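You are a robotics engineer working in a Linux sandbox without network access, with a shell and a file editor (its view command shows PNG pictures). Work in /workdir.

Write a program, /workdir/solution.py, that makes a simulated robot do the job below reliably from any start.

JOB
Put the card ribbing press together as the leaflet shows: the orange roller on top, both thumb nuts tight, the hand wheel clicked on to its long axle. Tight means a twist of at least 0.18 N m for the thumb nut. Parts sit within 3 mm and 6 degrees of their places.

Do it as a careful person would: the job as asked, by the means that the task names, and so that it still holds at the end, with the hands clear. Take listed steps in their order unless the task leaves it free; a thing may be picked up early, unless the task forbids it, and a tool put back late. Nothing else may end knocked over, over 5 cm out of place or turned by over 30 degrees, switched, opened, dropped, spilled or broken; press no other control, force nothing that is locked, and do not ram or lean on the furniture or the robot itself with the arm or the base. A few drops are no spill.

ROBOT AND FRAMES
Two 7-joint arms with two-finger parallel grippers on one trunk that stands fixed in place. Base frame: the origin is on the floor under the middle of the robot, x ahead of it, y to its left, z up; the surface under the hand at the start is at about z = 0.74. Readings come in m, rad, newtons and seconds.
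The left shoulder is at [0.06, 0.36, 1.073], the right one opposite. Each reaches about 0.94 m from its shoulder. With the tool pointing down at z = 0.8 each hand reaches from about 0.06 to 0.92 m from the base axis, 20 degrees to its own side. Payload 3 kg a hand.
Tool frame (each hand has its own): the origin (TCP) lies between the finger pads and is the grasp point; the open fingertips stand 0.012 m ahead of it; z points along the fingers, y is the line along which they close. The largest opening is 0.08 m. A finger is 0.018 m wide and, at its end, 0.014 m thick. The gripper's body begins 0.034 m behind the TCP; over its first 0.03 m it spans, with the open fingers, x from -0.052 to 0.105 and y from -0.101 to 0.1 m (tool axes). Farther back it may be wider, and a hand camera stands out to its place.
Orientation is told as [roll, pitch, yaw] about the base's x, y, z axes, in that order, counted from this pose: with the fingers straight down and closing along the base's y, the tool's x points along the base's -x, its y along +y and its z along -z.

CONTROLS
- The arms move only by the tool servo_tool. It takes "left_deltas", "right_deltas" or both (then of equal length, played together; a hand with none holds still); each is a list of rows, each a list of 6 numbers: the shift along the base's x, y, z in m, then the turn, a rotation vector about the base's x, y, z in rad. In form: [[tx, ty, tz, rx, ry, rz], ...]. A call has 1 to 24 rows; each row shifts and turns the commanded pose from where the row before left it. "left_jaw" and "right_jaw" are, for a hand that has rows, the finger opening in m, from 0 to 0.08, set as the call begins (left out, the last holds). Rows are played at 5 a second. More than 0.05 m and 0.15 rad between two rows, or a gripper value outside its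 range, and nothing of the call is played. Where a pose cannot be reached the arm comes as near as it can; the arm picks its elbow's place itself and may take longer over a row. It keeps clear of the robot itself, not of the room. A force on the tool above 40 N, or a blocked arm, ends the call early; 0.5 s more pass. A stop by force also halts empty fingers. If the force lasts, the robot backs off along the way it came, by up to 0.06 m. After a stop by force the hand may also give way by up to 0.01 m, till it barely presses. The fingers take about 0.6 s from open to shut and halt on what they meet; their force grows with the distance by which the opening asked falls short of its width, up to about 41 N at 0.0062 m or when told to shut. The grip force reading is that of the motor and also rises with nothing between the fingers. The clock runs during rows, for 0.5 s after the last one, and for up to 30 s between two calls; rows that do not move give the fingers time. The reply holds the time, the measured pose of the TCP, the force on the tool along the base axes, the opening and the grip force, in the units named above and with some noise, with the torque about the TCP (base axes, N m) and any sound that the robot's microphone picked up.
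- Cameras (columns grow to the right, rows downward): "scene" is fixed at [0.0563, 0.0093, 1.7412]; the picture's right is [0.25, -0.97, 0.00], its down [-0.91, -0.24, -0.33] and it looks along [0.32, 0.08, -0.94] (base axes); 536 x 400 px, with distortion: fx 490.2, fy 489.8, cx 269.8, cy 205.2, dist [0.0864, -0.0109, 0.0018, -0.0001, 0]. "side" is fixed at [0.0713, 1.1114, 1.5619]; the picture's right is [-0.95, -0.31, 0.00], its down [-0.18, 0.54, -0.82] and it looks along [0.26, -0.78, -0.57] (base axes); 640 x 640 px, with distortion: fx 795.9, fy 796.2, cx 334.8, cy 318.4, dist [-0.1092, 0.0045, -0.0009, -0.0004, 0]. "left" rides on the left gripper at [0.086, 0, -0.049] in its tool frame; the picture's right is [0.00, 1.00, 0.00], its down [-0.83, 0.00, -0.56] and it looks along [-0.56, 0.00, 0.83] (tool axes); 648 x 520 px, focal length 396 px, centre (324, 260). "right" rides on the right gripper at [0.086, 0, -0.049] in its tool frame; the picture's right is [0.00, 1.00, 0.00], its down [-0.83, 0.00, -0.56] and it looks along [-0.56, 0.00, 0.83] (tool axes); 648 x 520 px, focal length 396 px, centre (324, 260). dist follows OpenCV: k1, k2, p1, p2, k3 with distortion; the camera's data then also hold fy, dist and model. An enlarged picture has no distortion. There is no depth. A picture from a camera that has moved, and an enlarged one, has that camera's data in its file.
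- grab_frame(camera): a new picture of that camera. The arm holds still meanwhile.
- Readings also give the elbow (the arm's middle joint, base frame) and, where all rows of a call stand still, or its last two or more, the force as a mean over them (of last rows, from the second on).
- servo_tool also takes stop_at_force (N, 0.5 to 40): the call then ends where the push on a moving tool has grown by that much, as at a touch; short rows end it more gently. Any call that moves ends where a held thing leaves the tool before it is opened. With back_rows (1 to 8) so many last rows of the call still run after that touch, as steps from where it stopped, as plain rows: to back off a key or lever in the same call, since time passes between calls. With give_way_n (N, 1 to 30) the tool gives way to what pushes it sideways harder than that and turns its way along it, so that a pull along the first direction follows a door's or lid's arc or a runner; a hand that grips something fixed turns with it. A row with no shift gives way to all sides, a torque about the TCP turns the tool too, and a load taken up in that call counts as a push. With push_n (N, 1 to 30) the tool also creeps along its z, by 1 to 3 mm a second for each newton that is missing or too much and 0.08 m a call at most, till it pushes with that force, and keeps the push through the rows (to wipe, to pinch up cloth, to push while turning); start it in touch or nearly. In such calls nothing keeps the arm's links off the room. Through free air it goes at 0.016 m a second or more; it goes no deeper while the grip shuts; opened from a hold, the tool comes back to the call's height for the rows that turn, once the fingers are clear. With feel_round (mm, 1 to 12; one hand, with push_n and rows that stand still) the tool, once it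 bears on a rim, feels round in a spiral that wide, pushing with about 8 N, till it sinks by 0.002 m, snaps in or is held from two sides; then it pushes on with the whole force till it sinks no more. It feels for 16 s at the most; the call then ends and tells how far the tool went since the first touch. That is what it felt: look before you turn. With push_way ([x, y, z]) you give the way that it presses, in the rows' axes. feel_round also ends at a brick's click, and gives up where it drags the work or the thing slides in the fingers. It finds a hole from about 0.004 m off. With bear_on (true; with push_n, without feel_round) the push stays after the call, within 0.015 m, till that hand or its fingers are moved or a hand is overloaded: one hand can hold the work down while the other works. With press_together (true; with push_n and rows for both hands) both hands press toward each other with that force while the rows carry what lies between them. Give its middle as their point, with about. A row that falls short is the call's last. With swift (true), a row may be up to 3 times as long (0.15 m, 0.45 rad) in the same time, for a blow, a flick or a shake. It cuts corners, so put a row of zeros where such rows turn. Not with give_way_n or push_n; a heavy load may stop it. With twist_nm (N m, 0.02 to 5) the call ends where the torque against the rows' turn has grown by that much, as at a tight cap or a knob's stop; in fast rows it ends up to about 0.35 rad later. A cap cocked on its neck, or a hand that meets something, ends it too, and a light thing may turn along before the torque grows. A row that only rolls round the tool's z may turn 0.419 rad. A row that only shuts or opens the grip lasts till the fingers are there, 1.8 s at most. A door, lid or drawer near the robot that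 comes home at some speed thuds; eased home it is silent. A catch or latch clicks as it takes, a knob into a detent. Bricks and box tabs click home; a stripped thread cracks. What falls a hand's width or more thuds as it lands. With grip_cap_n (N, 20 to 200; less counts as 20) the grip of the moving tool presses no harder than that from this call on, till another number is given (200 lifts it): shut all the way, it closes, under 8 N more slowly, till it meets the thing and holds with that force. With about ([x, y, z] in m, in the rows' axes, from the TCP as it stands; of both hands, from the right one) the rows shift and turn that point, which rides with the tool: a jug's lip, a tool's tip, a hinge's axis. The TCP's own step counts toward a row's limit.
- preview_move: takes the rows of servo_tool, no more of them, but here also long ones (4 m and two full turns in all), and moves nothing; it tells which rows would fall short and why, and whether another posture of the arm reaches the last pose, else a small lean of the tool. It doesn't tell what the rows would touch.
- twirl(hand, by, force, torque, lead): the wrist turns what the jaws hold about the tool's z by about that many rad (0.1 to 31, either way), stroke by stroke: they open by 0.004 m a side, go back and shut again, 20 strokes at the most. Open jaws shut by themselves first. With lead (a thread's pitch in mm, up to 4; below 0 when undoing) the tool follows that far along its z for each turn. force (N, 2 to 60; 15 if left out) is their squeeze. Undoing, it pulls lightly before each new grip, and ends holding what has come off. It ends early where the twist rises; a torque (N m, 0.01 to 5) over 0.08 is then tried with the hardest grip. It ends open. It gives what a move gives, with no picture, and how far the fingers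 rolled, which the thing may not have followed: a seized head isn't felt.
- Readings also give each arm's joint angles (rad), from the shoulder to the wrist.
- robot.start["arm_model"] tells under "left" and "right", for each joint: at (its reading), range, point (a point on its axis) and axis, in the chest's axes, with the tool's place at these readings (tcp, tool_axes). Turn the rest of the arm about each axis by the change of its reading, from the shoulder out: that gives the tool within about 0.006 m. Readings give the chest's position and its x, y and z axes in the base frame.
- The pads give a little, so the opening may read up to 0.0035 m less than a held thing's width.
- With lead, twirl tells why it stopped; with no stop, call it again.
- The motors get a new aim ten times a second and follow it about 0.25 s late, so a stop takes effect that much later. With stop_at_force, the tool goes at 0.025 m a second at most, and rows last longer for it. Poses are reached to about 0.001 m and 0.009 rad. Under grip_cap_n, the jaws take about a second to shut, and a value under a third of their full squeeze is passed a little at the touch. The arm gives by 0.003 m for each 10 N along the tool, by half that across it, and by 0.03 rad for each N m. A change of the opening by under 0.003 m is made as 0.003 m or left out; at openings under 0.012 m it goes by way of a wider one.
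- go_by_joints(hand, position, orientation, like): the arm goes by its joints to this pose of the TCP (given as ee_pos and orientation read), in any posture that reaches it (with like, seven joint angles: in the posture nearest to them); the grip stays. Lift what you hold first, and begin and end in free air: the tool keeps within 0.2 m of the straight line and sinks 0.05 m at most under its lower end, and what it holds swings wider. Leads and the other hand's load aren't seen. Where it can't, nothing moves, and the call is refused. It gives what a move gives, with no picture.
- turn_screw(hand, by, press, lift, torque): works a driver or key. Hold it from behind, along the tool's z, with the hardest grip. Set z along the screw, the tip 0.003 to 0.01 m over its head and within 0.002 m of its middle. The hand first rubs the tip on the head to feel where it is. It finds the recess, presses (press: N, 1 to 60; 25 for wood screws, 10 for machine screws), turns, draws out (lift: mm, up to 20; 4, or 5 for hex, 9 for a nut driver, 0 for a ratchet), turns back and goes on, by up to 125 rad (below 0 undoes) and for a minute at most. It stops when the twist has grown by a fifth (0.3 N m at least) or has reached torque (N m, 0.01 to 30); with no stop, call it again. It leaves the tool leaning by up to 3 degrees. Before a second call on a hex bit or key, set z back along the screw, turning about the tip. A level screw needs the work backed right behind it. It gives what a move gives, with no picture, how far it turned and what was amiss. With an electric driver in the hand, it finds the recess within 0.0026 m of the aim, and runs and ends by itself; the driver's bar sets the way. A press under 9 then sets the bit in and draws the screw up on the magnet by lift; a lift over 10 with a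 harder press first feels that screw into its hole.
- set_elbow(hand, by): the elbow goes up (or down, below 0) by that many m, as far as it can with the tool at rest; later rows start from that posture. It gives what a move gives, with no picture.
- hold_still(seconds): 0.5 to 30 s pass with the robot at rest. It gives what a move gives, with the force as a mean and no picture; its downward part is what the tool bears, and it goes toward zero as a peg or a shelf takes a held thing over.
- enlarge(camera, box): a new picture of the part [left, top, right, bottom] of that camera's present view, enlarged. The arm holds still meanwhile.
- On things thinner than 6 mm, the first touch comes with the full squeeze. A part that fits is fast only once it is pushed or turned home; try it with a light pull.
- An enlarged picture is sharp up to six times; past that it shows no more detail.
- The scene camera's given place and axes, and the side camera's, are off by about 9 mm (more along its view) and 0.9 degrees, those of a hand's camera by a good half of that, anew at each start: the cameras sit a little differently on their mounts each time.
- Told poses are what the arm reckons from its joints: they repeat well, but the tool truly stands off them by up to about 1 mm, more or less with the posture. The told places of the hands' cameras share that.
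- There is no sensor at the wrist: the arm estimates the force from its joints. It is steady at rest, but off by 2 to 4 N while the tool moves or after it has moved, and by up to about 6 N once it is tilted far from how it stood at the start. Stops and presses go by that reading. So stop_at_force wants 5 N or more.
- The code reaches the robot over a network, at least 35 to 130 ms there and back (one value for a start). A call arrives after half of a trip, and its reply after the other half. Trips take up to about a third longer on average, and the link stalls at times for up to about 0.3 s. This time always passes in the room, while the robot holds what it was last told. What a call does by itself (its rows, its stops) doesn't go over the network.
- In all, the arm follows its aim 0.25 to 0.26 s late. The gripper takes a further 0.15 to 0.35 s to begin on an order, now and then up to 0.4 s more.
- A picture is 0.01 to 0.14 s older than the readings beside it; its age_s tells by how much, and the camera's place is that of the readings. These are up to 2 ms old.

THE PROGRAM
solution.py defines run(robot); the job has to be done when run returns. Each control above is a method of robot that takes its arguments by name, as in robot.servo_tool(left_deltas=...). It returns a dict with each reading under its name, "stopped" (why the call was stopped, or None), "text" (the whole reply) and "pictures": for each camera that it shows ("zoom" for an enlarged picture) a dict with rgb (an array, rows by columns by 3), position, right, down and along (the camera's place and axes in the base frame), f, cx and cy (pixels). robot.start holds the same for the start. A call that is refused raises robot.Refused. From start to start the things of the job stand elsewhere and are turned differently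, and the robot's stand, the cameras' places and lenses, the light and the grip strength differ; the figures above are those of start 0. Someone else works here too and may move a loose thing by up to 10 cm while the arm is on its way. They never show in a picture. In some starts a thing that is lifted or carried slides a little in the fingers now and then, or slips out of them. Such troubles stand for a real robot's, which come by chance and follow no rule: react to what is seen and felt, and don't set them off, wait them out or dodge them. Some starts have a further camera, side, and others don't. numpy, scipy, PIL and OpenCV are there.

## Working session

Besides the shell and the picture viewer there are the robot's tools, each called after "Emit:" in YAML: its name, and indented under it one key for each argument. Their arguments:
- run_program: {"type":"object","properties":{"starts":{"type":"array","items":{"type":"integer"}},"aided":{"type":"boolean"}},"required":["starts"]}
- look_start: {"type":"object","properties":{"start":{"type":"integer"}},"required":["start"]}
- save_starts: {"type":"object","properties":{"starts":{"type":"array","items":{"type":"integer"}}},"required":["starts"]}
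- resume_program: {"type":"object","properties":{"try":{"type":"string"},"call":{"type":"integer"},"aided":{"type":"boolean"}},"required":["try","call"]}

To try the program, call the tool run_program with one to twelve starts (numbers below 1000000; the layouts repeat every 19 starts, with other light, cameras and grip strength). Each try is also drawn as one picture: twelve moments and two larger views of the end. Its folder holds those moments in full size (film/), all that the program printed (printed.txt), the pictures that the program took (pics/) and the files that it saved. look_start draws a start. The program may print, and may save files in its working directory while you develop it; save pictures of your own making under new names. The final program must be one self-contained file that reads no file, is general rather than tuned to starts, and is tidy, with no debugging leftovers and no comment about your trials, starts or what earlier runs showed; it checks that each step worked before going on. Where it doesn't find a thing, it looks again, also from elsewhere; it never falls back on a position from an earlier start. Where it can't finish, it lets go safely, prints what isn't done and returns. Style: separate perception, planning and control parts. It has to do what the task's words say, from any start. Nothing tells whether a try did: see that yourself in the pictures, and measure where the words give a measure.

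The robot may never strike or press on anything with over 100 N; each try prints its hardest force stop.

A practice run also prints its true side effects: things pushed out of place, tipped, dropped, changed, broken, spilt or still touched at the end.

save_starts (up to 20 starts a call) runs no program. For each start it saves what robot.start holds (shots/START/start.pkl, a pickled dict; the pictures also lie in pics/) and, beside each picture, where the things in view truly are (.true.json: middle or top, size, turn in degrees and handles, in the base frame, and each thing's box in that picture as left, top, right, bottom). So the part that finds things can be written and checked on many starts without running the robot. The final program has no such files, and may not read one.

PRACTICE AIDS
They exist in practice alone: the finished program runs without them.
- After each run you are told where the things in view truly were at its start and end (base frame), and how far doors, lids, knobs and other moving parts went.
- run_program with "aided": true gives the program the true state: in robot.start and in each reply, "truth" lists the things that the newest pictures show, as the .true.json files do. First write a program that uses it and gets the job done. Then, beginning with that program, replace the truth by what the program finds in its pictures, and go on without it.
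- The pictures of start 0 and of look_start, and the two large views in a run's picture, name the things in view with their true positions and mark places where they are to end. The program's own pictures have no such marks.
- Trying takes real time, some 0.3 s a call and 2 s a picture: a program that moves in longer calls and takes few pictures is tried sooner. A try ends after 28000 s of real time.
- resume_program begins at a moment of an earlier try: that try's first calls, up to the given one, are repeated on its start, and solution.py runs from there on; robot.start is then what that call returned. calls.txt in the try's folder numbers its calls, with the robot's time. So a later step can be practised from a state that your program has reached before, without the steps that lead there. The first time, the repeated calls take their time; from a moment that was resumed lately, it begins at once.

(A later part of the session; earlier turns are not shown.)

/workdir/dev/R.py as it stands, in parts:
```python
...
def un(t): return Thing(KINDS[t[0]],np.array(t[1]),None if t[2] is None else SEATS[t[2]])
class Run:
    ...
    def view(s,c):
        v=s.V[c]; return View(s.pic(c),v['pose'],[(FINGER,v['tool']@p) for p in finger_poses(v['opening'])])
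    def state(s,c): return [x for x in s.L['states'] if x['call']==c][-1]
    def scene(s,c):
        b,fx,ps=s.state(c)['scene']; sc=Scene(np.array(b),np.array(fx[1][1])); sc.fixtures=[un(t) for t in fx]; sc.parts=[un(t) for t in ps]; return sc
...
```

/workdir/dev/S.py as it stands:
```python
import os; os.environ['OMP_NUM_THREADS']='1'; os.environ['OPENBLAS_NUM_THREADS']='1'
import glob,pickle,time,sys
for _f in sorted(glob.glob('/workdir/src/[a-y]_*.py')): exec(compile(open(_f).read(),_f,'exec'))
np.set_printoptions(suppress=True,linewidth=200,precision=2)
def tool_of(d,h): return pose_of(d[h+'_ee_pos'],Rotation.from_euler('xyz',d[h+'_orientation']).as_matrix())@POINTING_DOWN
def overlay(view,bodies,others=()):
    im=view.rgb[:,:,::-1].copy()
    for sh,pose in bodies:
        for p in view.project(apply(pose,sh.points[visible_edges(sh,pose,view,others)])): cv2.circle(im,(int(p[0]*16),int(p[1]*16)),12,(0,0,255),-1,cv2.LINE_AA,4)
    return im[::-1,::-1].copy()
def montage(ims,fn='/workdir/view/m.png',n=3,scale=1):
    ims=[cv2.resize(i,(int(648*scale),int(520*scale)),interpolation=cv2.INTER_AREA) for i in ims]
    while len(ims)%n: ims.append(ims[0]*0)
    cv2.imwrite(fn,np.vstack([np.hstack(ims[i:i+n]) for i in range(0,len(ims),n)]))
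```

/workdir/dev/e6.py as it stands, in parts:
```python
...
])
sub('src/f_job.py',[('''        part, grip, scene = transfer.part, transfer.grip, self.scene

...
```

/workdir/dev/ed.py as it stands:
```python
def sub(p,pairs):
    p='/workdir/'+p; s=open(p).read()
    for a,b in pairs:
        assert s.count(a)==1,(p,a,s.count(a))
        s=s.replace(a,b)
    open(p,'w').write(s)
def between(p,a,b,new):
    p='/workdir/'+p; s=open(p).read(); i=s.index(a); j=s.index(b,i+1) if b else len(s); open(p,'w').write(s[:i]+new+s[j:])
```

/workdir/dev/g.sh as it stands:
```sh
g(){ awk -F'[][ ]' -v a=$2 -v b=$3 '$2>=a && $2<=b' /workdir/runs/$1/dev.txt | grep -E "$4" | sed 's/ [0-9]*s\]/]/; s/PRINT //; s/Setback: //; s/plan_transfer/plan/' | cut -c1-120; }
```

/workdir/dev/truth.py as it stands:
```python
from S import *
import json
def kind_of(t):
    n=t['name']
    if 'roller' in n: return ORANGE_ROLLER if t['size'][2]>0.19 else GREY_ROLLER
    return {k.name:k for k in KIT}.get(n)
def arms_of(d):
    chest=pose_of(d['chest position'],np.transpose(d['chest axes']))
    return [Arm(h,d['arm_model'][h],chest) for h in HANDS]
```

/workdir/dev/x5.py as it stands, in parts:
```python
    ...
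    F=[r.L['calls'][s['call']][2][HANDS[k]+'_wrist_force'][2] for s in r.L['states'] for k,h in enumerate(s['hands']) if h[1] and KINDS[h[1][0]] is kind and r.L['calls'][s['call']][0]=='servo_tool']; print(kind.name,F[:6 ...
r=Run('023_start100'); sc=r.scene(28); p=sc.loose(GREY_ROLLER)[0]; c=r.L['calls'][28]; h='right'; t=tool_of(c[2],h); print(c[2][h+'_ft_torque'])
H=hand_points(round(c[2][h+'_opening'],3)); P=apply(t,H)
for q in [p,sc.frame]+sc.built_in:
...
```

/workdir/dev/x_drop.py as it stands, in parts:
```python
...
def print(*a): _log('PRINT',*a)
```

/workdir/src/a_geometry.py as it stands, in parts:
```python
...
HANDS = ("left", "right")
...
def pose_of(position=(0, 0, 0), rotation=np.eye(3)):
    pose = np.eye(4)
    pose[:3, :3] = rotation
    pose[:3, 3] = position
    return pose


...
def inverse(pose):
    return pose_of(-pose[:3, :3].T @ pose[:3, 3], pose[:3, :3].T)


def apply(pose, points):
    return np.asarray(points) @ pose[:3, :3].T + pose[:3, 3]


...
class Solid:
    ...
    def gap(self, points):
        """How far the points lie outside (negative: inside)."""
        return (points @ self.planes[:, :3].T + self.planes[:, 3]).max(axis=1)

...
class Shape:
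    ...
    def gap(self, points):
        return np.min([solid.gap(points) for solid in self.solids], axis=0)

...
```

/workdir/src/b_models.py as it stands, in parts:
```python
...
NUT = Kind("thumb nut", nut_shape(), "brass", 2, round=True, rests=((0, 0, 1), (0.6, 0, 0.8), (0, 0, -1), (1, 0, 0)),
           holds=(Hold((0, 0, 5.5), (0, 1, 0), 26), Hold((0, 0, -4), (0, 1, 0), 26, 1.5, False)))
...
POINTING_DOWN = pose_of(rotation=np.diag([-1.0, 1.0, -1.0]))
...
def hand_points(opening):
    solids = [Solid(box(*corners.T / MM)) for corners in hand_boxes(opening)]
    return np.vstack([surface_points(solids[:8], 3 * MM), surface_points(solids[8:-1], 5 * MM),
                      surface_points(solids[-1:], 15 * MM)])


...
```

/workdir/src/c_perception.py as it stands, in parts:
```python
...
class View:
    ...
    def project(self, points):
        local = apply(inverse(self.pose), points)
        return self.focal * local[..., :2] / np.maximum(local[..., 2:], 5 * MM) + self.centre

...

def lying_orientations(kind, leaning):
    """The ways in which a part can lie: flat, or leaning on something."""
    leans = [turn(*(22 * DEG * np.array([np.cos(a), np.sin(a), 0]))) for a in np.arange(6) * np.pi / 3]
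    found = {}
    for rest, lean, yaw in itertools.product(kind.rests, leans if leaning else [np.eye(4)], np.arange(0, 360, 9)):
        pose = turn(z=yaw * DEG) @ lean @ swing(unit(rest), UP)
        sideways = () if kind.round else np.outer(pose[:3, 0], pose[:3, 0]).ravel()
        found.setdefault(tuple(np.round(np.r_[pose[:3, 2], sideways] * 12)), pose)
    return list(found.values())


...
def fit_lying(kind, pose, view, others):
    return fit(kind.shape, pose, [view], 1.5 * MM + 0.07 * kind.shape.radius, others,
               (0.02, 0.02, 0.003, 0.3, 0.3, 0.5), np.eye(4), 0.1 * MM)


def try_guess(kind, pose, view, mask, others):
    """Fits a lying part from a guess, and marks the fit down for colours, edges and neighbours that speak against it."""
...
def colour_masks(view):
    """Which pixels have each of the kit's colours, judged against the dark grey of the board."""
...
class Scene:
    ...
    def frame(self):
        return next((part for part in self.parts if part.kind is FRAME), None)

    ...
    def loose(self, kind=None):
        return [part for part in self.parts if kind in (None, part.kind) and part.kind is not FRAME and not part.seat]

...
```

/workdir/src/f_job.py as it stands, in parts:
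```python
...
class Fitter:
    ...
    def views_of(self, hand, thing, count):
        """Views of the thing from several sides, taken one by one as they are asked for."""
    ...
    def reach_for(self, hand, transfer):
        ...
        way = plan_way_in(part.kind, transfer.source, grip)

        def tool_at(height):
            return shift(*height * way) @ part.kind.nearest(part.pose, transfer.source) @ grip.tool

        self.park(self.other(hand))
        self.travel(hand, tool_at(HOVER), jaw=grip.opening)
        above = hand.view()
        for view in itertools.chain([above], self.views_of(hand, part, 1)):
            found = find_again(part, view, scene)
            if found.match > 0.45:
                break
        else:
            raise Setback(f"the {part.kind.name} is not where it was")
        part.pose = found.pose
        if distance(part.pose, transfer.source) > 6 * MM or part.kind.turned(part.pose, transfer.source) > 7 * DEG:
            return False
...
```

```bash
cd /workdir; . dev/g.sh; g '028_start75' 0 30 'identify thumb'; g '028_start75' 212 283 'plan|find_again|identify thumb'; echo; g '028_start72' 262 360 'plan|find_again|identify thumb'; sed -n '/^def match_edges/,/^# ---------- Searching/p;/^def fit_lying/,/^def try_guess/p;/^def shortlist/,/^def find_in_hand/p' src/c_perception.py
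```

```text
[24] identify thumb nut m=0.58 at [561. 214. 758.] tilt 1  
[29] identify thumb nut m=0.91 at [562. 213. 755.] tilt 0  
[214] plan thumb nut 0.0 right hold [0 0 6] gc 0.0 tilt 0 0 slide 0  
[217] find_again nut m=0.26 n=110 d=1.4/0.4  
[219] find_again nut m=0.21 n=110 d=1.0/1.7  
[226] identify thumb nut m=0.45 at [561. 214. 758.] tilt 1  
[228] identify thumb nut m=0.30 at [566. 219. 761.] tilt 79  
[233] identify thumb nut m=0.86 at [562. 214. 756.] tilt 1  
[234] identify thumb nut m=0.03 at [535. 148. 807.] tilt 90  
[235] identify thumb nut m=0.91 at [ 608. -338.  756.] tilt 0  
[235] plan thumb nut 0.0 right hold [0 0 6] gc 0.0 tilt 0 0 slide 0  
[238] find_again nut m=0.26 n=109 d=1.6/0.5  
[240] find_again nut m=0.21 n=110 d=1.3/1.5  
[248] identify thumb nut m=0.79 at [561. 214. 756.] tilt 1  
[254] identify thumb nut m=0.04 at [537. 139. 807.] tilt 90  
[255] identify thumb nut m=0.90 at [ 607. -337.  755.] tilt 0  
[255] plan thumb nut 0.0 right hold [0 0 6] gc 0.0 tilt 0 0 slide 0  
[258] find_again nut m=0.26 n=109 d=1.3/0.8  
[260] find_again nut m=0.22 n=110 d=1.4/1.8  
[269] identify thumb nut m=0.62 at [561. 214. 756.] tilt 0  
[275] identify thumb nut m=0.03 at [538. 150. 807.] tilt 90  
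[276] identify thumb nut m=0.92 at [ 608. -338.  755.] tilt 0  
[276] plan thumb nut 0.0 right hold [0 0 6] gc 0.0 tilt 0 0 slide 0  
[279] find_again nut m=0.26 n=110 d=2.0/0.8  
[281] find_again nut m=0.21 n=111 d=2.8/2.5  

[264] plan thumb nut 0.0 left hold [0 0 6] gc 0.0 tilt 0 0 slide 0  
[268] find_again nut m=0.38 n=110 d=0.9/1.4  
[270] find_again nut m=0.16 n=110 d=1.1/2.4  
[280] identify thumb nut m=0.91 at [351. -37. 755.] tilt 1  
[281] identify thumb nut m=0.92 at [ 416. -175.  755.] tilt 0  
[282] plan thumb nut 0.0 left hold [0 0 6] gc 0.0 tilt 0 0 slide 0  
[285] find_again nut m=0.67 n=110 d=0.3/1.2  
[312] plan thumb nut 0.1 left hold [0 0 6] gc 0.0 tilt 1 0 slide 0  
[314] find_again nut m=0.36 n=110 d=0.6/1.5  
[316] find_again nut m=0.18 n=110 d=2.6/4.1  
[325] identify thumb nut m=0.92 at [351. -36. 755.] tilt 1  
[326] plan thumb nut 0.1 left hold [0 0 6] gc 0.0 tilt 1 0 slide 0  
[329] find_again nut m=0.41 n=110 d=1.0/1.7  
[331] find_again nut m=0.18 n=110 d=0.9/2.3  
[341] identify thumb nut m=0.91 at [351. -37. 755.] tilt 0  
[342] plan thumb nut 0.1 left hold [0 0 6] gc 0.0 tilt 0 0 slide 0  
[345] find_again nut m=0.26 n=110 d=0.5/2.1  
[347] find_again nut m=0.18 n=110 d=0.9/2.5  
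[356] identify thumb nut m=0.94 at [351. -36. 755.] tilt 0  
[357] plan thumb nut 0.1 left hold [0 0 6] gc 0.0 tilt 0 0 slide 0  
[360] find_again nut m=0.54 n=110 d=1.0/2.2  
def match_edges(view, points, tangents, reach):
    """Looks for an edge across each model edge, reach pixels far. Points are in the camera's axes.

    Gives the edges' normals in the picture, the offsets along them and the strengths.
    """
    flat = points[:, :2] / points[:, 2:]
    along = unit(tangents[:, :2] - flat * tangents[:, 2:])
    normals = along[:, ::-1] * (1, -1)
    step = max(0.5, reach / 14)
    steps = np.arange(-int(reach / step) - 2, int(reach / step) + 3) * step
    grid = ((view.focal * flat + view.centre)[:, None, None] + normals[:, None, None] * steps[:, None, None]
            + along[:, None, None] * np.array([[-1.5], [1.5]])).astype(np.float32).reshape(len(points), -1, 2)
    values = cv2.remap(view.image, grid[..., 0], grid[..., 1], cv2.INTER_LINEAR, borderMode=cv2.BORDER_REPLICATE)
    one, two = values[:, 0::2], values[:, 1::2]
    profile = (one + two) / 2
    across = np.linalg.norm(profile[:, 2:] - profile[:, :-2], axis=2)
    askew = np.linalg.norm(one - two, axis=2)[:, 2:-2] / 3
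    middle = across[:, 1:-1]
    peaks = np.where((middle >= across[:, :-2]) & (middle > across[:, 2:]), np.maximum(middle - 2 * askew, 0), 0)
    best = (np.sqrt(peaks) * np.exp(-0.5 * (steps[2:-2] / (0.6 * reach)) ** 2)).argmax(axis=1)
    rows = np.arange(len(best))
    a, b, c = (across[rows, best + k] for k in range(3))
    offsets = steps[best + 2] + 0.5 * step * np.clip((a - c) / np.minimum(a - 2 * b + c, -1e-6), -1, 1)
    return normals, offsets, peaks[rows, best]


@dataclass
class Fit:
    pose: np.ndarray
    match: float  # the share of the expected edges that the pictures bear out
    edges: int


def best_fit(fits):
    return max(fits, key=lambda found: found.match, default=Fit(np.eye(4), 0.0, 0))


def fit(shape, pose, views, reach, others=(), slack=(0.02, 0.02, 0.02, 0.5, 0.5, 0.5), slack_axes=None, swell=0.2 * MM):
    """Moves the shape, by about reach at most, till its edges lie on those in the views.

    slack tells how far each shift and turn may be expected to go, along slack_axes or its own axes.
    swell tells by how much blur and glare may make the shape look thicker or thinner than it is.
    """
    first, swollen = pose, 0.0
    axes = np.eye(3) if slack_axes is None else pose[:3, :3].T @ slack_axes[:3, :3]
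    axes = block_diag(axes, axes, 1)
    stiffness = axes @ np.diag(1 / np.square([*slack, swell])) @ axes.T
    scales = [view.scale_at(pose[:3, 3]) for view in views]
    stages = int(np.ceil(np.log2(max(reach * max(scales) / 2.5, 1)))) + 1
    outward = unit(shape.normal_a + shape.normal_b)
    hits = []
    for stage in range(stages):
        seen = [visible_edges(shape, pose, view, others) for view in views]
        for _ in range(3):
            hessian, gradient, hits = stiffness.copy(), -stiffness @ np.r_[as_six(inverse(first) @ pose), swollen], []
            for view, index, scale in zip(views, seen, scales):
                if len(index) == 0:
                    continue
                pixels = max(reach * scale / 2 ** stage, 2.5)
                local = inverse(view.pose) @ pose
                points = apply(local, shape.points[index] + swollen * outward[index])
                normals, offsets, strength = match_edges(view, points, shape.tangents[index] @ local[:3, :3].T, pixels)
                slope = np.c_[normals, -np.sum(normals * points[:, :2], axis=1) / points[:, 2]]
                slope = view.focal / points[:, 2:] * slope @ local[:3, :3]
                slope = np.c_[slope, np.cross(shape.points[index], slope), np.sum(slope * outward[index], axis=1)]
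                weights = np.clip((strength - 1) / 15, 0, 1) / (pixels * (1 + (offsets / (0.35 * pixels)) ** 2)) ** 2
                hessian += slope.T @ (slope * weights[:, None])
                gradient += slope.T @ (weights * offsets)
                hits.append(np.clip((strength - 1) / 4, 0, 1) * (np.abs(offsets) < np.clip(0.4 * MM * scale, 1, 2)))
            step = np.linalg.solve(hessian, gradient)
            pose, swollen = pose @ nudge(step[:6]), swollen + step[6]
    hits = np.concatenate(hits + [np.zeros(1)])
    return Fit(pose, float(hits.mean()), len(hits) - 1)


# ---------- Searching for a shape whose pose is unknown
def fit_lying(kind, pose, view, others):
    return fit(kind.shape, pose, [view], 1.5 * MM + 0.07 * kind.shape.radius, others,
               (0.02, 0.02, 0.003, 0.3, 0.3, 0.5), np.eye(4), 0.1 * MM)


def try_guess(kind, pose, view, mask, others):
def shortlist(shape, pose, guesses, step, view, others=()):
    """The few of many guesses, step apart round the pose, that suit the picture's edges best."""
    index = visible_edges(shape, pose, view, others)
    if len(index) == 0:
        return []
    index = index[::len(index) // 80 + 1]
    zoom = min(1.0, 2 / (step * view.scale_at(apply(pose, shape.points[index].mean(axis=0)))))
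    maps = edge_maps(cv2.resize(view.image, None, fx=zoom, fy=zoom, interpolation=cv2.INTER_AREA))
    scores = []
    for some in np.array_split(guesses, len(guesses) // 2000 + 1):
        a, b = (view.project(points @ some[:, :3, :3].transpose(0, 2, 1) + some[:, None, :3, 3])
                for points in (shape.points[index], shape.points[index] + MM * shape.tangents[index]))
        bins = np.round(np.arctan2((a - b)[..., 0], (b - a)[..., 1]) * DIRECTIONS / (2 * np.pi)).astype(int) % DIRECTIONS
        at = np.clip((a + 0.5) * zoom, 0, np.array(maps.shape[:0:-1]) - 1).astype(int)
        scores.append(np.where(view.shows(a), maps[bins, at[..., 1], at[..., 0]], 0.25).mean(axis=1))
    best = []
    for guess in guesses[np.argsort(-np.concatenate(scores))[:300]]:
        if len(best) < 6 and all(distance(guess, other) + shape.radius * angle(guess, other) > 2.5 * step for other in best):
            best.append(guess)
    return best


def find_again(part, view, scene):
    """Finds a loose part near where it was last seen."""
    kind, others = part.kind, scene.around(part)
    mask = colour_masks(view)[kind.colour]
    found = try_guess(kind, part.pose, view, mask, others) if kind.colour == "brass" else fit_lying(kind, part.pose, view, others)
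    near = np.zeros(mask.shape, np.uint8)
    cv2.circle(near, tuple(map(int, view.project(part.position))), int(0.012 * view.scale_at(part.position)), 1, -1)
    if near.any() and (found.match < 0.7 or kind.colour == "brass"):
        found = best_fit([found, identify([kind], view, mask, near > 0, scene, others)[1]])
    found.pose = right_way_round(kind, found.pose, view, part.pose[:3, 2])
    return found


def find_in_hand(load, view, tool):
```

```bash
cd /workdir/dev; sed -n '14,70p;/^def explained/,/^def fit_lying/p;/^def try_guess/,/^def search(/p;/^def colour_masks/,/^def find_panel/p' ../src/c_perception.py; cat > t_nut.py <<'E'
from R import *
ims=[]
for name,cs in (('028_start75',(217,219)),('028_start72',(268,270,285))):
    r=Run(name)
    for c in cs:
        v=r.view(c); sc=r.scene(c); p=min(sc.loose(NUT),key=lambda p:np.linalg.norm(v.project(p.position)-v.size/2))
        m=colour_masks(v)['brass']; x,y=map(int,v.project(p.position)); s=50
        f=fit_lying(NUT,p.pose,v,[]); print(name,c,f.match,try_guess(NUT,p.pose,v,m,[]).match,v.rgb[y+12,x],v.rgb[y+45,x])
        im=v.rgb[y-s:y+s,x-s:x+s,::-1]; mm=np.uint8(m[y-s:y+s,x-s:x+s,None]*[255,255,255])
        ims.append(cv2.resize(np.vstack([im,mm]),None,fx=2.4,fy=2.4))
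cv2.imwrite('/workdir/view/nut.png',np.hstack(ims))
E
python t_nut.py
```

```text
class View:
    """A picture with the pose of its camera, and the shapes known to stand in front of it."""

    def __init__(self, picture, pose, blockers=()):
        self.rgb = picture["rgb"]
        self.image = cv2.GaussianBlur(self.rgb.astype(np.float32), (0, 0), 0.8)
        self.focal = float(picture["f"])
        self.centre = np.array([picture["cx"], picture["cy"]]) - 0.5
        self.size = np.array(self.rgb.shape[1::-1])
        self.pose = pose
        self.blockers = list(blockers)

    @property
    def eye(self):
        return self.pose[:3, 3]

    def project(self, points):
        local = apply(inverse(self.pose), points)
        return self.focal * local[..., :2] / np.maximum(local[..., 2:], 5 * MM) + self.centre

    def shows(self, pixels, border=4):
        return np.all((pixels >= border) & (pixels <= self.size - 1 - border), axis=-1)

    def on_level(self, pixels, height):
        """The points at this height that the pixels show."""
        flat = (np.asarray(pixels) - self.centre) / self.focal
        rays = flat @ self.pose[:3, :2].T + self.pose[:3, 2]
        return self.eye + rays * (height - self.eye[2]) / np.minimum(rays[..., 2:], -0.01)

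    def scale_at(self, point):
        """Pixels to the metre."""
        return self.focal / max(apply(inverse(self.pose), point)[2], 0.02)

    def silhouette(self, bodies, grow=0, among=()):
        """The pixels that the bodies cover, save where the bodies that they lie among stand over them."""
        mask = np.zeros(self.size[::-1], np.uint8)
        solids = [(apply(pose, solid.corners), value) for value, group in enumerate((among, bodies))
                  for shape, pose in group for solid in shape.solids]
        for corners, value in sorted(solids, key=lambda solid: solid[0][:, 2].max()):
            pixels = np.clip(self.project(corners), -20000, 20000)
            cv2.fillConvexPoly(mask, cv2.convexHull(np.round(pixels).astype(np.int32)), value)
        return cv2.dilate(mask, np.ones((2 * grow + 1,) * 2, np.uint8)) > 0

    def unblocked(self, points, bodies):
        free = np.ones(len(points), bool)
        for shape, pose in bodies:
            back = inverse(pose)
            free[free] = ~shape.hides(apply(back, points[free]), apply(back, self.eye), 0.3 * MM)
        return free


def sample(image, pixels):
    """The image's values at the nearest pixels."""
    limit = np.array(image.shape[1::-1]) - 1
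    at = np.clip(np.round(pixels).astype(int), 0, limit)
    return image[at[..., 1], at[..., 0]]

def explained(kind, pose, view, inside):
    """The share of the edges in the picture, inside the part's outline, that its model accounts for."""
    scale = view.scale_at(pose[:3, 3])
    dx, dy = (np.linalg.norm(cv2.Sobel(view.image, -1, *order), axis=2) / 8 for order in ((1, 0), (0, 1)))
    edges = np.clip(np.hypot(dx, dy) / 5 - 1, 0, 1) * inside
    index = visible_edges(kind.shape, pose, view, ())
    columns, rows = np.round(view.project(apply(pose, kind.shape.points[index]))).astype(int).T
    elsewhere = np.ones(inside.shape, np.uint8)
    elsewhere[rows, columns] = 0
    near = cv2.distanceTransform(elsewhere, cv2.DIST_L2, 3) < 2 + 0.5 * MM * scale
    return (edges * near).sum() / (edges.sum() + 1)


def fit_lying(kind, pose, view, others):
def try_guess(kind, pose, view, mask, others):
    """Fits a lying part from a guess, and marks the fit down for colours, edges and neighbours that speak against it."""
    found = fit_lying(kind, pose, view, others)
    body, scale = [(kind.shape, found.pose)], view.scale_at(found.pose[:3, 3])
    shown = ~view.silhouette(view.blockers + list(others))
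    inside = view.silhouette(body)
    rim = view.silhouette(body, round(4 * MM * scale)) & ~inside & shown
    coloured = (mask & inside).sum() / max((inside & shown).sum(), 0.5 * inside.sum(), 1)
    points = apply(found.pose, kind.cloud[::len(kind.cloud) // 200 + 1])
    in_view = view.shows(view.project(points)).mean()
    sunk_in = sum(np.mean(shape.gap(apply(inverse(at), points)) < -2.5 * MM) for shape, at in others)
    found.match *= min(1.0, coloured / (0.6 if kind is ORANGE_ROLLER else 0.8)) * min(1.0, in_view / 0.7)
    found.match *= (1 - 0.5 * (mask & rim).sum() / (rim.sum() + 1)) / (1 + 6 * sunk_in)
    if kind.colour == "brass":
        found.match *= min(1.0, 0.1 + explained(kind, found.pose, view, inside & shown))
    return found


def search(kind, view, mask, region, floor, leaning, others):
def colour_masks(view):
    """Which pixels have each of the kit's colours, judged against the dark grey of the board."""
    logs = np.log(view.image + 5)
    red, yellow, light = logs[..., 0] - logs[..., 1], logs[..., 1] - logs[..., 2], logs.max(axis=2)
    free = ~view.silhouette(view.blockers, 4)
    greys = free & (np.abs(red) < 0.13) & (np.abs(yellow) < 0.15) & (light < np.log(135))
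    red_0, yellow_0, light_0 = ([np.median(a[greys]) for a in (red, yellow, light)] if greys.mean() > 0.03
                                else (0.01, -0.03, np.log(90)))
    red, yellow, light = red - red_0, yellow - yellow_0, light - light_0
    deep_orange = np.float32((red > 0.33) & (yellow > 0.42) & (yellow < red + 0.42))
    by_orange = cv2.blur(deep_orange, (int(view.focal / 16),) * 2) > 0.12  # glare may have bleached it
    masks = {"teal": red < -0.22,
             "orange": by_orange & (red + yellow > 0.5),
             "brass": (yellow > 0.46) & (yellow > red + 0.3) & (red > -0.1),
             "white": (red > -0.12) & (red + yellow < 0.27) & (light > 0.45),
             "dark": (np.abs(red) < 0.12) & (np.abs(yellow) < 0.14) & (light < 0.35)}
    return {name: mask & free for name, mask in masks.items()}


def find_panel(kind, colour, views, height, xs, ys, yaws):
028_start75 217 0.9493362302178735 0.26130822355963484 [78 55  0] [104 103 104]
028_start75 219 0.9191825905361691 0.21230047075312342 [64 52 17] [ 95  99 106]
028_start72 268 0.7957834789344856 0.36728468258514724 [53 28  0] [108 111 111]
028_start72 270 0.7980853882995812 0.15822025578324672 [71 46  0] [110 111 113]
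028_start72 285 0.827058427505665 0.6597983468780559 [43 19  0] [106 106 108]
```

View /workdir/view/nut.png

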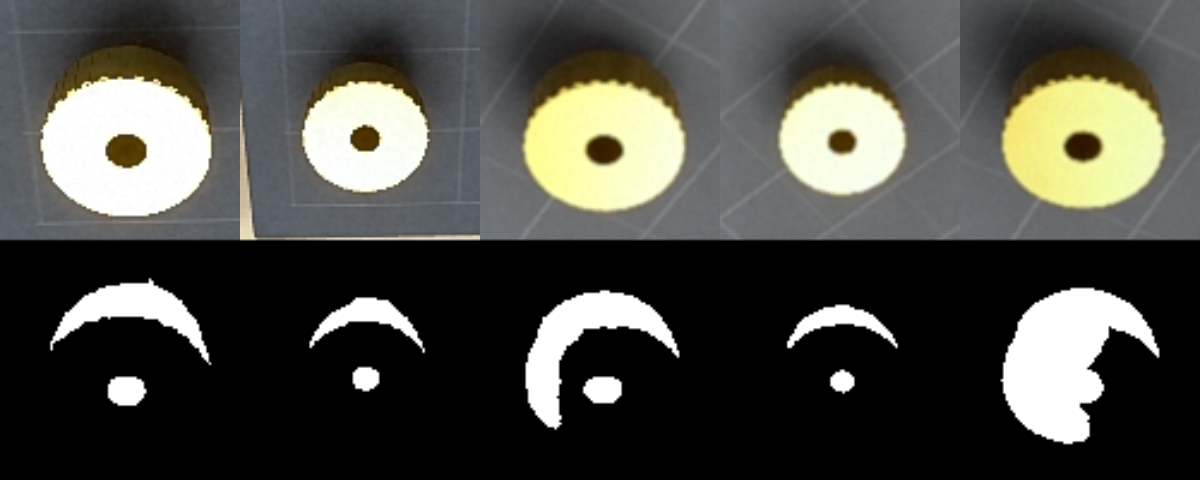

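```bash
cd /workdir/dev; python - <<'E'
from ed import *
sub('src/c_perception.py',[('''def colour_masks(view):
''','''def with_glare(mask, pale):
    """The mask with the pale patches that it largely borders on: faces that glare has bleached."""
    pale, reach = np.uint8(pale & ~mask), np.ones((7, 7), np.uint8)
    count, patches = cv2.connectedComponents(pale)
    rim = pale > cv2.erode(pale, None)
    bordered = np.bincount(patches[rim], cv2.dilate(np.uint8(mask), reach)[rim], count)
    return mask | (bordered > 0.3 * np.bincount(patches[rim], minlength=count))[patches]


def colour_masks(view):
'''),
('''             "brass": (yellow > 0.46) & (yellow > red + 0.3) & (red > -0.1),
''','''             "brass": with_glare((yellow > 0.46) & (yellow > red + 0.3) & (red > -0.1),
                                 (np.abs(red) < 0.1) & (view.image[..., 1] > 0.9 * view.image[..., 1].max())),
''')])
sub('src/f_job.py',[("self.views_of(hand, part, 1)):","self.views_of(hand, part, 3)):")])
E
python t_nut.py; cat stats.py; python stats.py '028_*' '017_*'
```

```text
028_start75 217 0.9493362302178735 0.9457194356803168 [78 55  0] [104 103 104]
028_start75 219 0.9191825905361691 0.914280905822797 [64 52 17] [ 95  99 106]
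028_start72 268 0.7957834789344856 0.7957834789344856 [53 28  0] [108 111 111]
028_start72 270 0.7980853882995812 0.7980853882995812 [71 46  0] [110 111 113]
028_start72 285 0.827058427505665 0.8269250740023587 [43 19  0] [106 106 108]
import re,glob,sys,collections,numpy as np
D=collections.defaultdict(list)
for g in sys.argv[1:]:
  for f in glob.glob(f'/workdir/runs/{g}/dev.txt'):
    for l in open(f):
        m=re.match(r'\[(\d+) \d+s\] (\w+) ([a-z ]+) m=([\d.]+)',l)
        if m: D[m[2],m[3].split()[-1]].append((float(m[4]),f.split('/')[-2].replace('_start',':')+'/'+m[1]))
for k,v in sorted(D.items()):
    v.sort(); print(*k,len(v),'med',v[len(v)//2][0],'low',' '.join(f'{a:.2f}({b})' for a,b in v[:2]),*[a for a,b in v[2:5]])
find_again block 99 med 0.8 low 0.00(028:74/36) 0.02(028:74/34) 0.52 0.53 0.55
find_again nut 68 med 0.81 low 0.16(028:72/270) 0.18(028:72/316) 0.18 0.18 0.21
find_again plate 22 med 0.99 low 0.89(028:71/182) 0.92(028:72/248) 0.97 0.98 0.98
find_again platform 55 med 0.85 low 0.07(028:69/116) 0.09(017:65/93) 0.09 0.11 0.67
find_again roller 43 med 0.76 low 0.65(028:72/230) 0.66(028:68/159) 0.67 0.68 0.68
find_again wheel 24 med 0.9 low 0.82(028:70/315) 0.82(028:71/263) 0.86 0.86 0.88
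find_frame frame 889 med 0.69 low 0.42(028:73/144) 0.45(017:65/243) 0.45 0.46 0.47
find_in_hand block 268 med 0.84 low 0.65(017:62/180) 0.71(028:67/169) 0.73 0.74 0.75
find_in_hand nut 121 med 0.96 low 0.83(028:73/443) 0.85(028:73/477) 0.85 0.88 0.89
find_in_hand plate 70 med 0.96 low 0.83(028:72/260) 0.87(028:68/189) 0.87 0.88 0.88
find_in_hand platform 144 med 0.79 low 0.63(017:66/159) 0.65(028:76/100) 0.68 0.68 0.69
find_in_hand roller 130 med 0.86 low 0.68(017:66/77) 0.68(028:73/80) 0.69 0.7 0.7
find_in_hand wheel 106 med 0.95 low 0.73(017:58/347) 0.80(017:58/297) 0.81 0.81 0.82
find_in_seat block 79 med 0.8 low 0.58(028:71/56) 0.59(028:67/52) 0.66 0.67 0.68
find_in_seat nut 37 med 0.94 low 0.78(028:67/289) 0.84(017:63/260) 0.85 0.89 0.91
find_in_seat plate 20 med 0.92 low 0.85(028:71/198) 0.85(028:72/264) 0.88 0.89 0.9
find_in_seat platform 40 med 0.89 low 0.75(017:62/119) 0.76(028:71/129) 0.81 0.81 0.82
find_in_seat roller 40 med 0.81 low 0.69(017:62/103) 0.72(017:66/87) 0.75 0.75 0.76
find_in_seat wheel 18 med 0.93 low 0.79(028:67/325) 0.82(017:64/301) 0.83 0.86 0.87
find_on_stud nut 134 med 0.95 low 0.81(028:73/452) 0.84(028:73/449) 0.87 0.87 0.87
fit block 95 med 0.81 low 0.58(028:73/370) 0.60(028:71/150) 0.65 0.68 0.68
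fit nut 43 med 0.9 low 0.79(028:67/247) 0.79(028:73/470) 0.81 0.81 0.83
fit plate 22 med 0.99 low 0.86(028:71/184) 0.92(017:57/207) 0.93 0.97 0.98
fit platform 48 med 0.85 low 0.53(017:58/91) 0.59(028:75/96) 0.63 0.72 0.73
fit roller 43 med 0.79 low 0.61(017:59/70) 0.64(017:62/77) 0.68 0.68 0.68
fit wheel 23 med 0.88 low 0.75(028:74/423) 0.79(028:69/323) 0.8 0.81 0.83
identify block 132 med 0.84 low 0.04(017:63/32) 0.09(017:57/77) 0.16 0.35 0.37
identify frame 23 med 0.64 low 0.33(017:61/15) 0.58(028:71/15) 0.58 0.59 0.61
identify nut 129 med 0.88 low 0.03(028:69/131) 0.03(028:73/110) 0.03 0.03 0.03
identify plate 41 med 0.8 low 0.06(017:64/16) 0.68(028:71/16) 0.7 0.74 0.76
identify platform 126 med 0.76 low 0.07(017:57/81) 0.10(028:73/106) 0.13 0.15 0.16
identify roller 66 med 0.59 low 0.43(017:59/102) 0.47(017:59/233) 0.47 0.48 0.48
identify wheel 239 med 0.25 low 0.02(028:74/97) 0.03(028:72/22) 0.04 0.06 0.08
```

```bash
cd /workdir/dev; python - <<'E'
from ed import *
sub('src/c_perception.py',[("    rim = pale > cv2.erode(pale, None)\n","    rim = pale > cv2.erode(pale, None, borderValue=0)\n"),
("""    masks = {"teal": red < -0.22,""","""    glaring = (np.abs(red) < 0.1) & (light > max(0.6, light.max() - 0.08))
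    masks = {"teal": red < -0.22,"""),
(""" & (red > -0.1),
                                 (np.abs(red) < 0.1) & (view.image[..., 1] > 0.9 * view.image[..., 1].max())),
""",""" & (red > -0.1), glaring),
""")])
E
python t_nut.py; cat > t_glare.py <<'E'
from R import *
import S
G=colour_masks.__globals__; wg=G['with_glare']; last=[0]
def wg2(m,p): last[0]=m; return wg(m,p)
G['with_glare']=wg2
out=[]
for d in sorted(glob.glob('/workdir/runs/028_*')+glob.glob('/workdir/runs/017_*')):
    r=Run(os.path.basename(d)); best=[]
    for c in list(r.V)[::2]:
        v=r.view(c); m=colour_masks(v)['brass']; add=m&~last[0]
        best.append((add.sum()/(v.focal/396)**2,c,v.rgb,add))
        best=sorted(best,key=lambda b:-b[0])[:1]
    out+=[(d[-2:],)+b for b in best]
ims=[]
for n,a,c,rgb,add in out:
    k,lab,st,ce=cv2.connectedComponentsWithStats(np.uint8(add)); i=1+st[1:,4].argmax() if k>1 else 0
    im=rgb[:,:,::-1].copy(); im[add]=(255,0,255); s=int(max(st[i,2],st[i,3],40)*2)
    im=cv2.resize(cv2.getRectSubPix(im,(s,s),tuple(ce[i])),(200,200)); cv2.putText(im,f'{n}/{c} {a:.0f}',(2,14),0,0.5,(0,255,0)); ims.append(im)
cv2.imwrite('/workdir/view/glare.png',np.vstack([np.hstack(ims[i:i+5]) for i in range(0,20,5)]))
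E
time python t_glare.py
```

```text
028_start75 217 0.9493362302178735 0.9457194356803168 [78 55  0] [104 103 104]
028_start75 219 0.9191825905361691 0.914280905822797 [64 52 17] [ 95  99 106]
028_start72 268 0.7957834789344856 0.7957834789344856 [53 28  0] [108 111 111]
028_start72 270 0.7980853882995812 0.7980853882995812 [71 46  0] [110 111 113]
028_start72 285 0.827058427505665 0.8269250740023587 [43 19  0] [106 106 108]
real	1m12.285s
user	0m58.937s
sys	0m4.209s
```

View /workdir/view/glare.png

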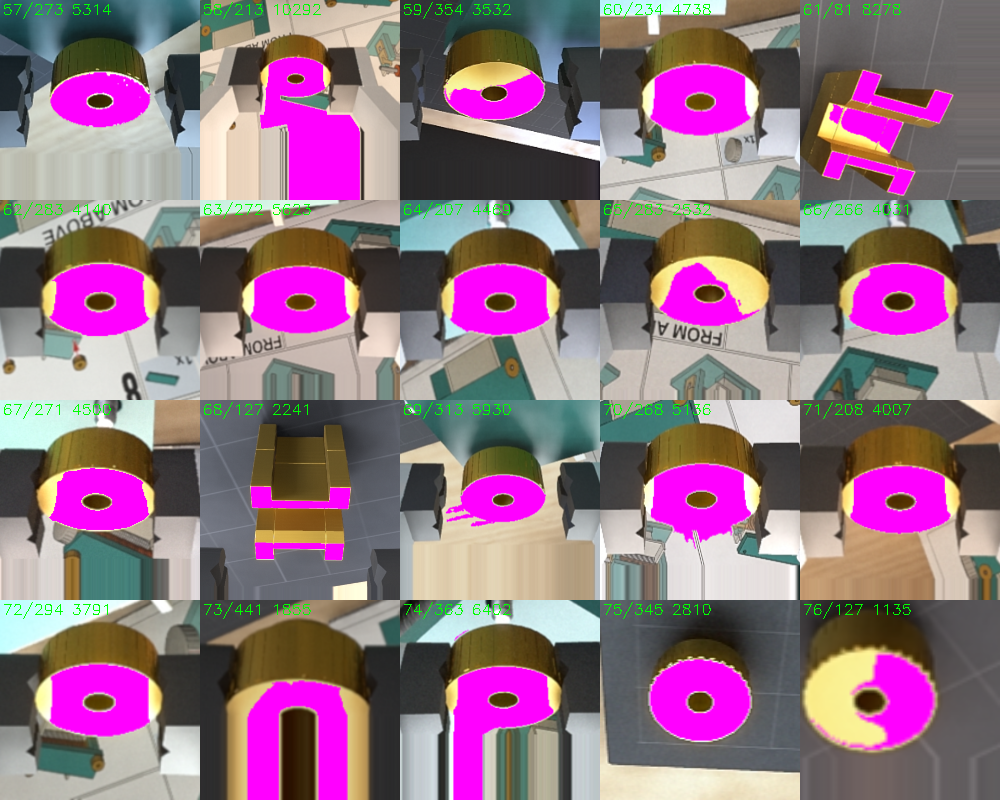

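```bash
cd /workdir; . dev/g.sh; g '028_start73' 125 200 'plan|find_in_hand|feel|PRINT|set_jaw|stopped|extra' | sed 's/the force on the tool changed.*/touch/'; echo ...;  g '028_start73' 522 560 '.' | sed 's/the force on the tool changed.*/touch/'
```

```text
[126] find_in_hand roller m=0.84 n=173 d=0.6/0.1  
[128] find_in_hand roller m=0.83 n=174 d=0.7/0.1  
[129] feel lower_in short 0.6 F [-0.4 -0.5 -1.5] 
[132] plan feed platform 0.3 right hold [54 -8 26] gc 0.3 tilt 0 0 slide 0  
[138] feel reach_for short 1.2 F [-0.1  1.2  1.2] 
[139] set_jaw right 5.3 37.9N 
[141] find_in_hand platform m=0.86 n=188 d=0.9/0.3  
[144] find_in_hand platform m=0.77 n=189 d=4.4/3.9  
[146] find_in_hand platform m=0.72 n=188 d=0.2/0.2  
[147]   stopped: stopped in row 6 (right hand): touch
[147] feel lower_in short 11.9 F [-0.3 -0.5  1.1] 
[150] find_in_hand platform m=0.76 n=189 d=0.6/0.4  
[152] find_in_hand platform m=0.74 n=189 d=0.2/0.2  
[153]   stopped: stopped in row 6 (right hand): touch
[153] feel lower_in short 11.8 F [0.1 0.  0.7] 
[156] find_in_hand platform m=0.73 n=189 d=0.1/0.1  
[158] find_in_hand platform m=0.72 n=189 d=0.0/0.1  
[159]   stopped: stopped in row 6 (right hand): touch
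[159] feel lower_in short 11.9 F [ 0.2 -1.1  0.5] 
[160] the feed platform does not go in
[161] set_jaw right 5.3 37.8N 
[164] find_in_hand platform m=0.80 n=200 d=3.8/2.6  
[165] feel put_down short 1.2 F [ 0.2 -0.3 -0.5] 
[183] plan feed platform 0.3 right hold [54 -8 26] gc 0.3 tilt 1 0 slide 0  
[189] feel reach_for short 0.6 F [-2.1  0.8  0.3] 
[190] set_jaw right 5.3 37.8N 
[191]   stopped: stopped in row 5 (right hand): the held thing left the tool; the commanded pose is now the measured one
[191] stopped in row 5 (right hand): the held thing left the tool
[192] set_jaw right 0.0 27.9N 
...
[524] find_in_hand wheel m=0.95 n=48 d=0.6/0.0  
[524] find_frame frame m=0.73 n=149 d=2.0/0.8  
[526] find_in_hand wheel m=0.93 n=79 d=0.9/9.4  
[526] find_frame frame m=0.68 n=364 d=1.0/0.0  
[526] plan_brace press frame 1.5 left hold [-45   0   4] gc 0.0 tilt 30  
[528] find_frame frame m=0.71 n=56 d=2.3/0.1  
[529] feel brace short 1.1 F [ 1.  -0.6 -0.6] 
[530] set_jaw left 55.8 38.5N 
[532] find_in_hand wheel m=0.90 n=79 d=0.1/0.4  
[532] find_frame frame m=0.61 n=275 d=2.3/0.3  
[535] find_in_hand wheel m=0.89 n=80 d=0.4/0.5  
[535] find_frame frame m=0.65 n=487 d=0.3/0.1  
[536]   stopped: stopped in row 5 (right hand): touch
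[536] feel click_on short 18.1 F [-0.8  0.1  0.7] 
[539] find_in_hand wheel m=0.95 n=78 d=0.1/0.6  
[539] find_frame frame m=0.67 n=203 d=0.4/0.3  
[541] find_in_hand wheel m=0.94 n=78 d=0.0/0.5  
[541] find_frame frame m=0.68 n=426 d=0.8/0.1  
[542]   stopped: stopped in row 7 (right hand): touch
[542] feel click_on short 8.8 F [-1.7  0.2 -0.9] 
[548]   extra {'heard': 'snap'}
[557] find_frame frame m=0.69 n=158 d=1.9/0.2  
[557] find_in_seat wheel m=0.97 n=168 d=1.9/0.4  
[560] The press is assembled.
[560] END
```

```bash
cd /workdir/dev; cat > touch.py <<'E'
"""touch.py RUN hand call... : what is near the hand / load"""
from R import *
r=Run(sys.argv[1]); h=sys.argv[2]
def tool(c,h):
    q=r.L['calls'][c-1][2]; return pose_of(q[h+'_ee_pos'],Rotation.from_euler('xyz',q[h+'_orientation']).as_matrix())@POINTING_DOWN,q[h+'_opening']
for c in map(int,sys.argv[3:]):
    sc=r.scene(c); t,o=tool(c,h); q=r.L['calls'][c-1][2]
    l=r.state(c)['hands'][HANDS.index(h)][1]; l=l and un(l); F=inverse(sc.frame.pose)
    print(c,'tool in frame',(F@t)[:3,3]*1000,'x',(F@t)[:3,0],'z',(F@t)[:3,2],'load',l and (F@t@l.pose)[:3,3]*1000,q[h+'_ft_torque'])
    for nm,P in [('hand',hand_points(round(o,4)))]+([('load',apply(l.pose,l.kind.cloud))] if l else []):
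      for th in sc.parts+sc.fixtures:
        g=th.kind.shape.gap(apply(inverse(th.pose)@t,P))
        if g.min()<0.012: print('   ',nm,th.kind.name,round(g.min()*1000,1),'tool pt',P[g.argmin()]*1000,'frame pt',apply(F@t,P[g.argmin()])*1000)
E
python touch.py 028_start73 right 147 153; . ./g.sh; g '028_start73' 205 345 'plan|feel lower|PRINT'; python o.py 028_start73 146 152
```

```text
147 tool in frame [-53.26  54.71  82.48] x [ 0.01 -1.   -0.06] z [-0.01  0.06 -1.  ] load [ 0.57 46.19 54.26] [0.13, 0.05, -0.07]
    load press frame 3.0 tool pt [ -0.01 -84.06  56.95] frame pt [30.44 58.7  25.13]
    load bearing block 10.9 tool pt [30.98  0.51 15.85] frame pt [-53.6   24.68  64.89]
    load bearing block 10.6 tool pt [  32.68 -108.06   15.43] frame pt [54.97 23.91 64.59]
153 tool in frame [-54.03  55.03  82.67] x [ 0.01 -1.   -0.05] z [-0.    0.05 -1.  ] load [-0.02 47.09 54.41] [0.0, 0.11, 0.06]
    load press frame 3.2 tool pt [ 23.75 -24.15  56.12] frame pt [-29.88  34.53  25.29]
    load bearing block 10.6 tool pt [33.98  3.13 16.28] frame pt [-56.96  21.96  64.59]
    load bearing block 10.9 tool pt [  31.98 -105.45   15.76] frame pt [51.6  24.73 64.94]
[213] plan feed platform 0.3 right hold [54 -8 26] gc 0.3 tilt 1 0 slide 0  
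[227] feel lower_in short 11.6 F [0.1 0.1 0.5] 
[233] feel lower_in short 9.4 F [-0.4 -1.6 -0.1] 
[239] feel lower_in short 11.0 F [ 0.4 -1.   0.5] 
[240] the feed platform does not go in
[267] plan feed platform 0.3 right hold [54 -8 26] gc 0.3 tilt 0 0 slide 0  
[275] stopped in row 5 (right hand): the held thing left the tool
[297] plan feed platform 0.3 right hold [54 -8 26] gc 0.3 tilt 0 0 slide 0  
[311] feel lower_in short 11.3 F [-0.4  0.1  0.6] 
[317] feel lower_in short 10.5 F [0.6 0.3 0. ] 
[323] feel lower_in short 0.4 F [-1.1  1.8  2.2] 
[326] plan feed platform 2.2 left hold [54  8 26] gc 0.3 tilt 12 60 slide 0  
[342] feel lower_in short 2.4 F [-3.5  0.9  4.7] 
[345] plan bearing block 0.2 left hold [0 0 7] gc 0.0 tilt 1 0 slide 0  
```

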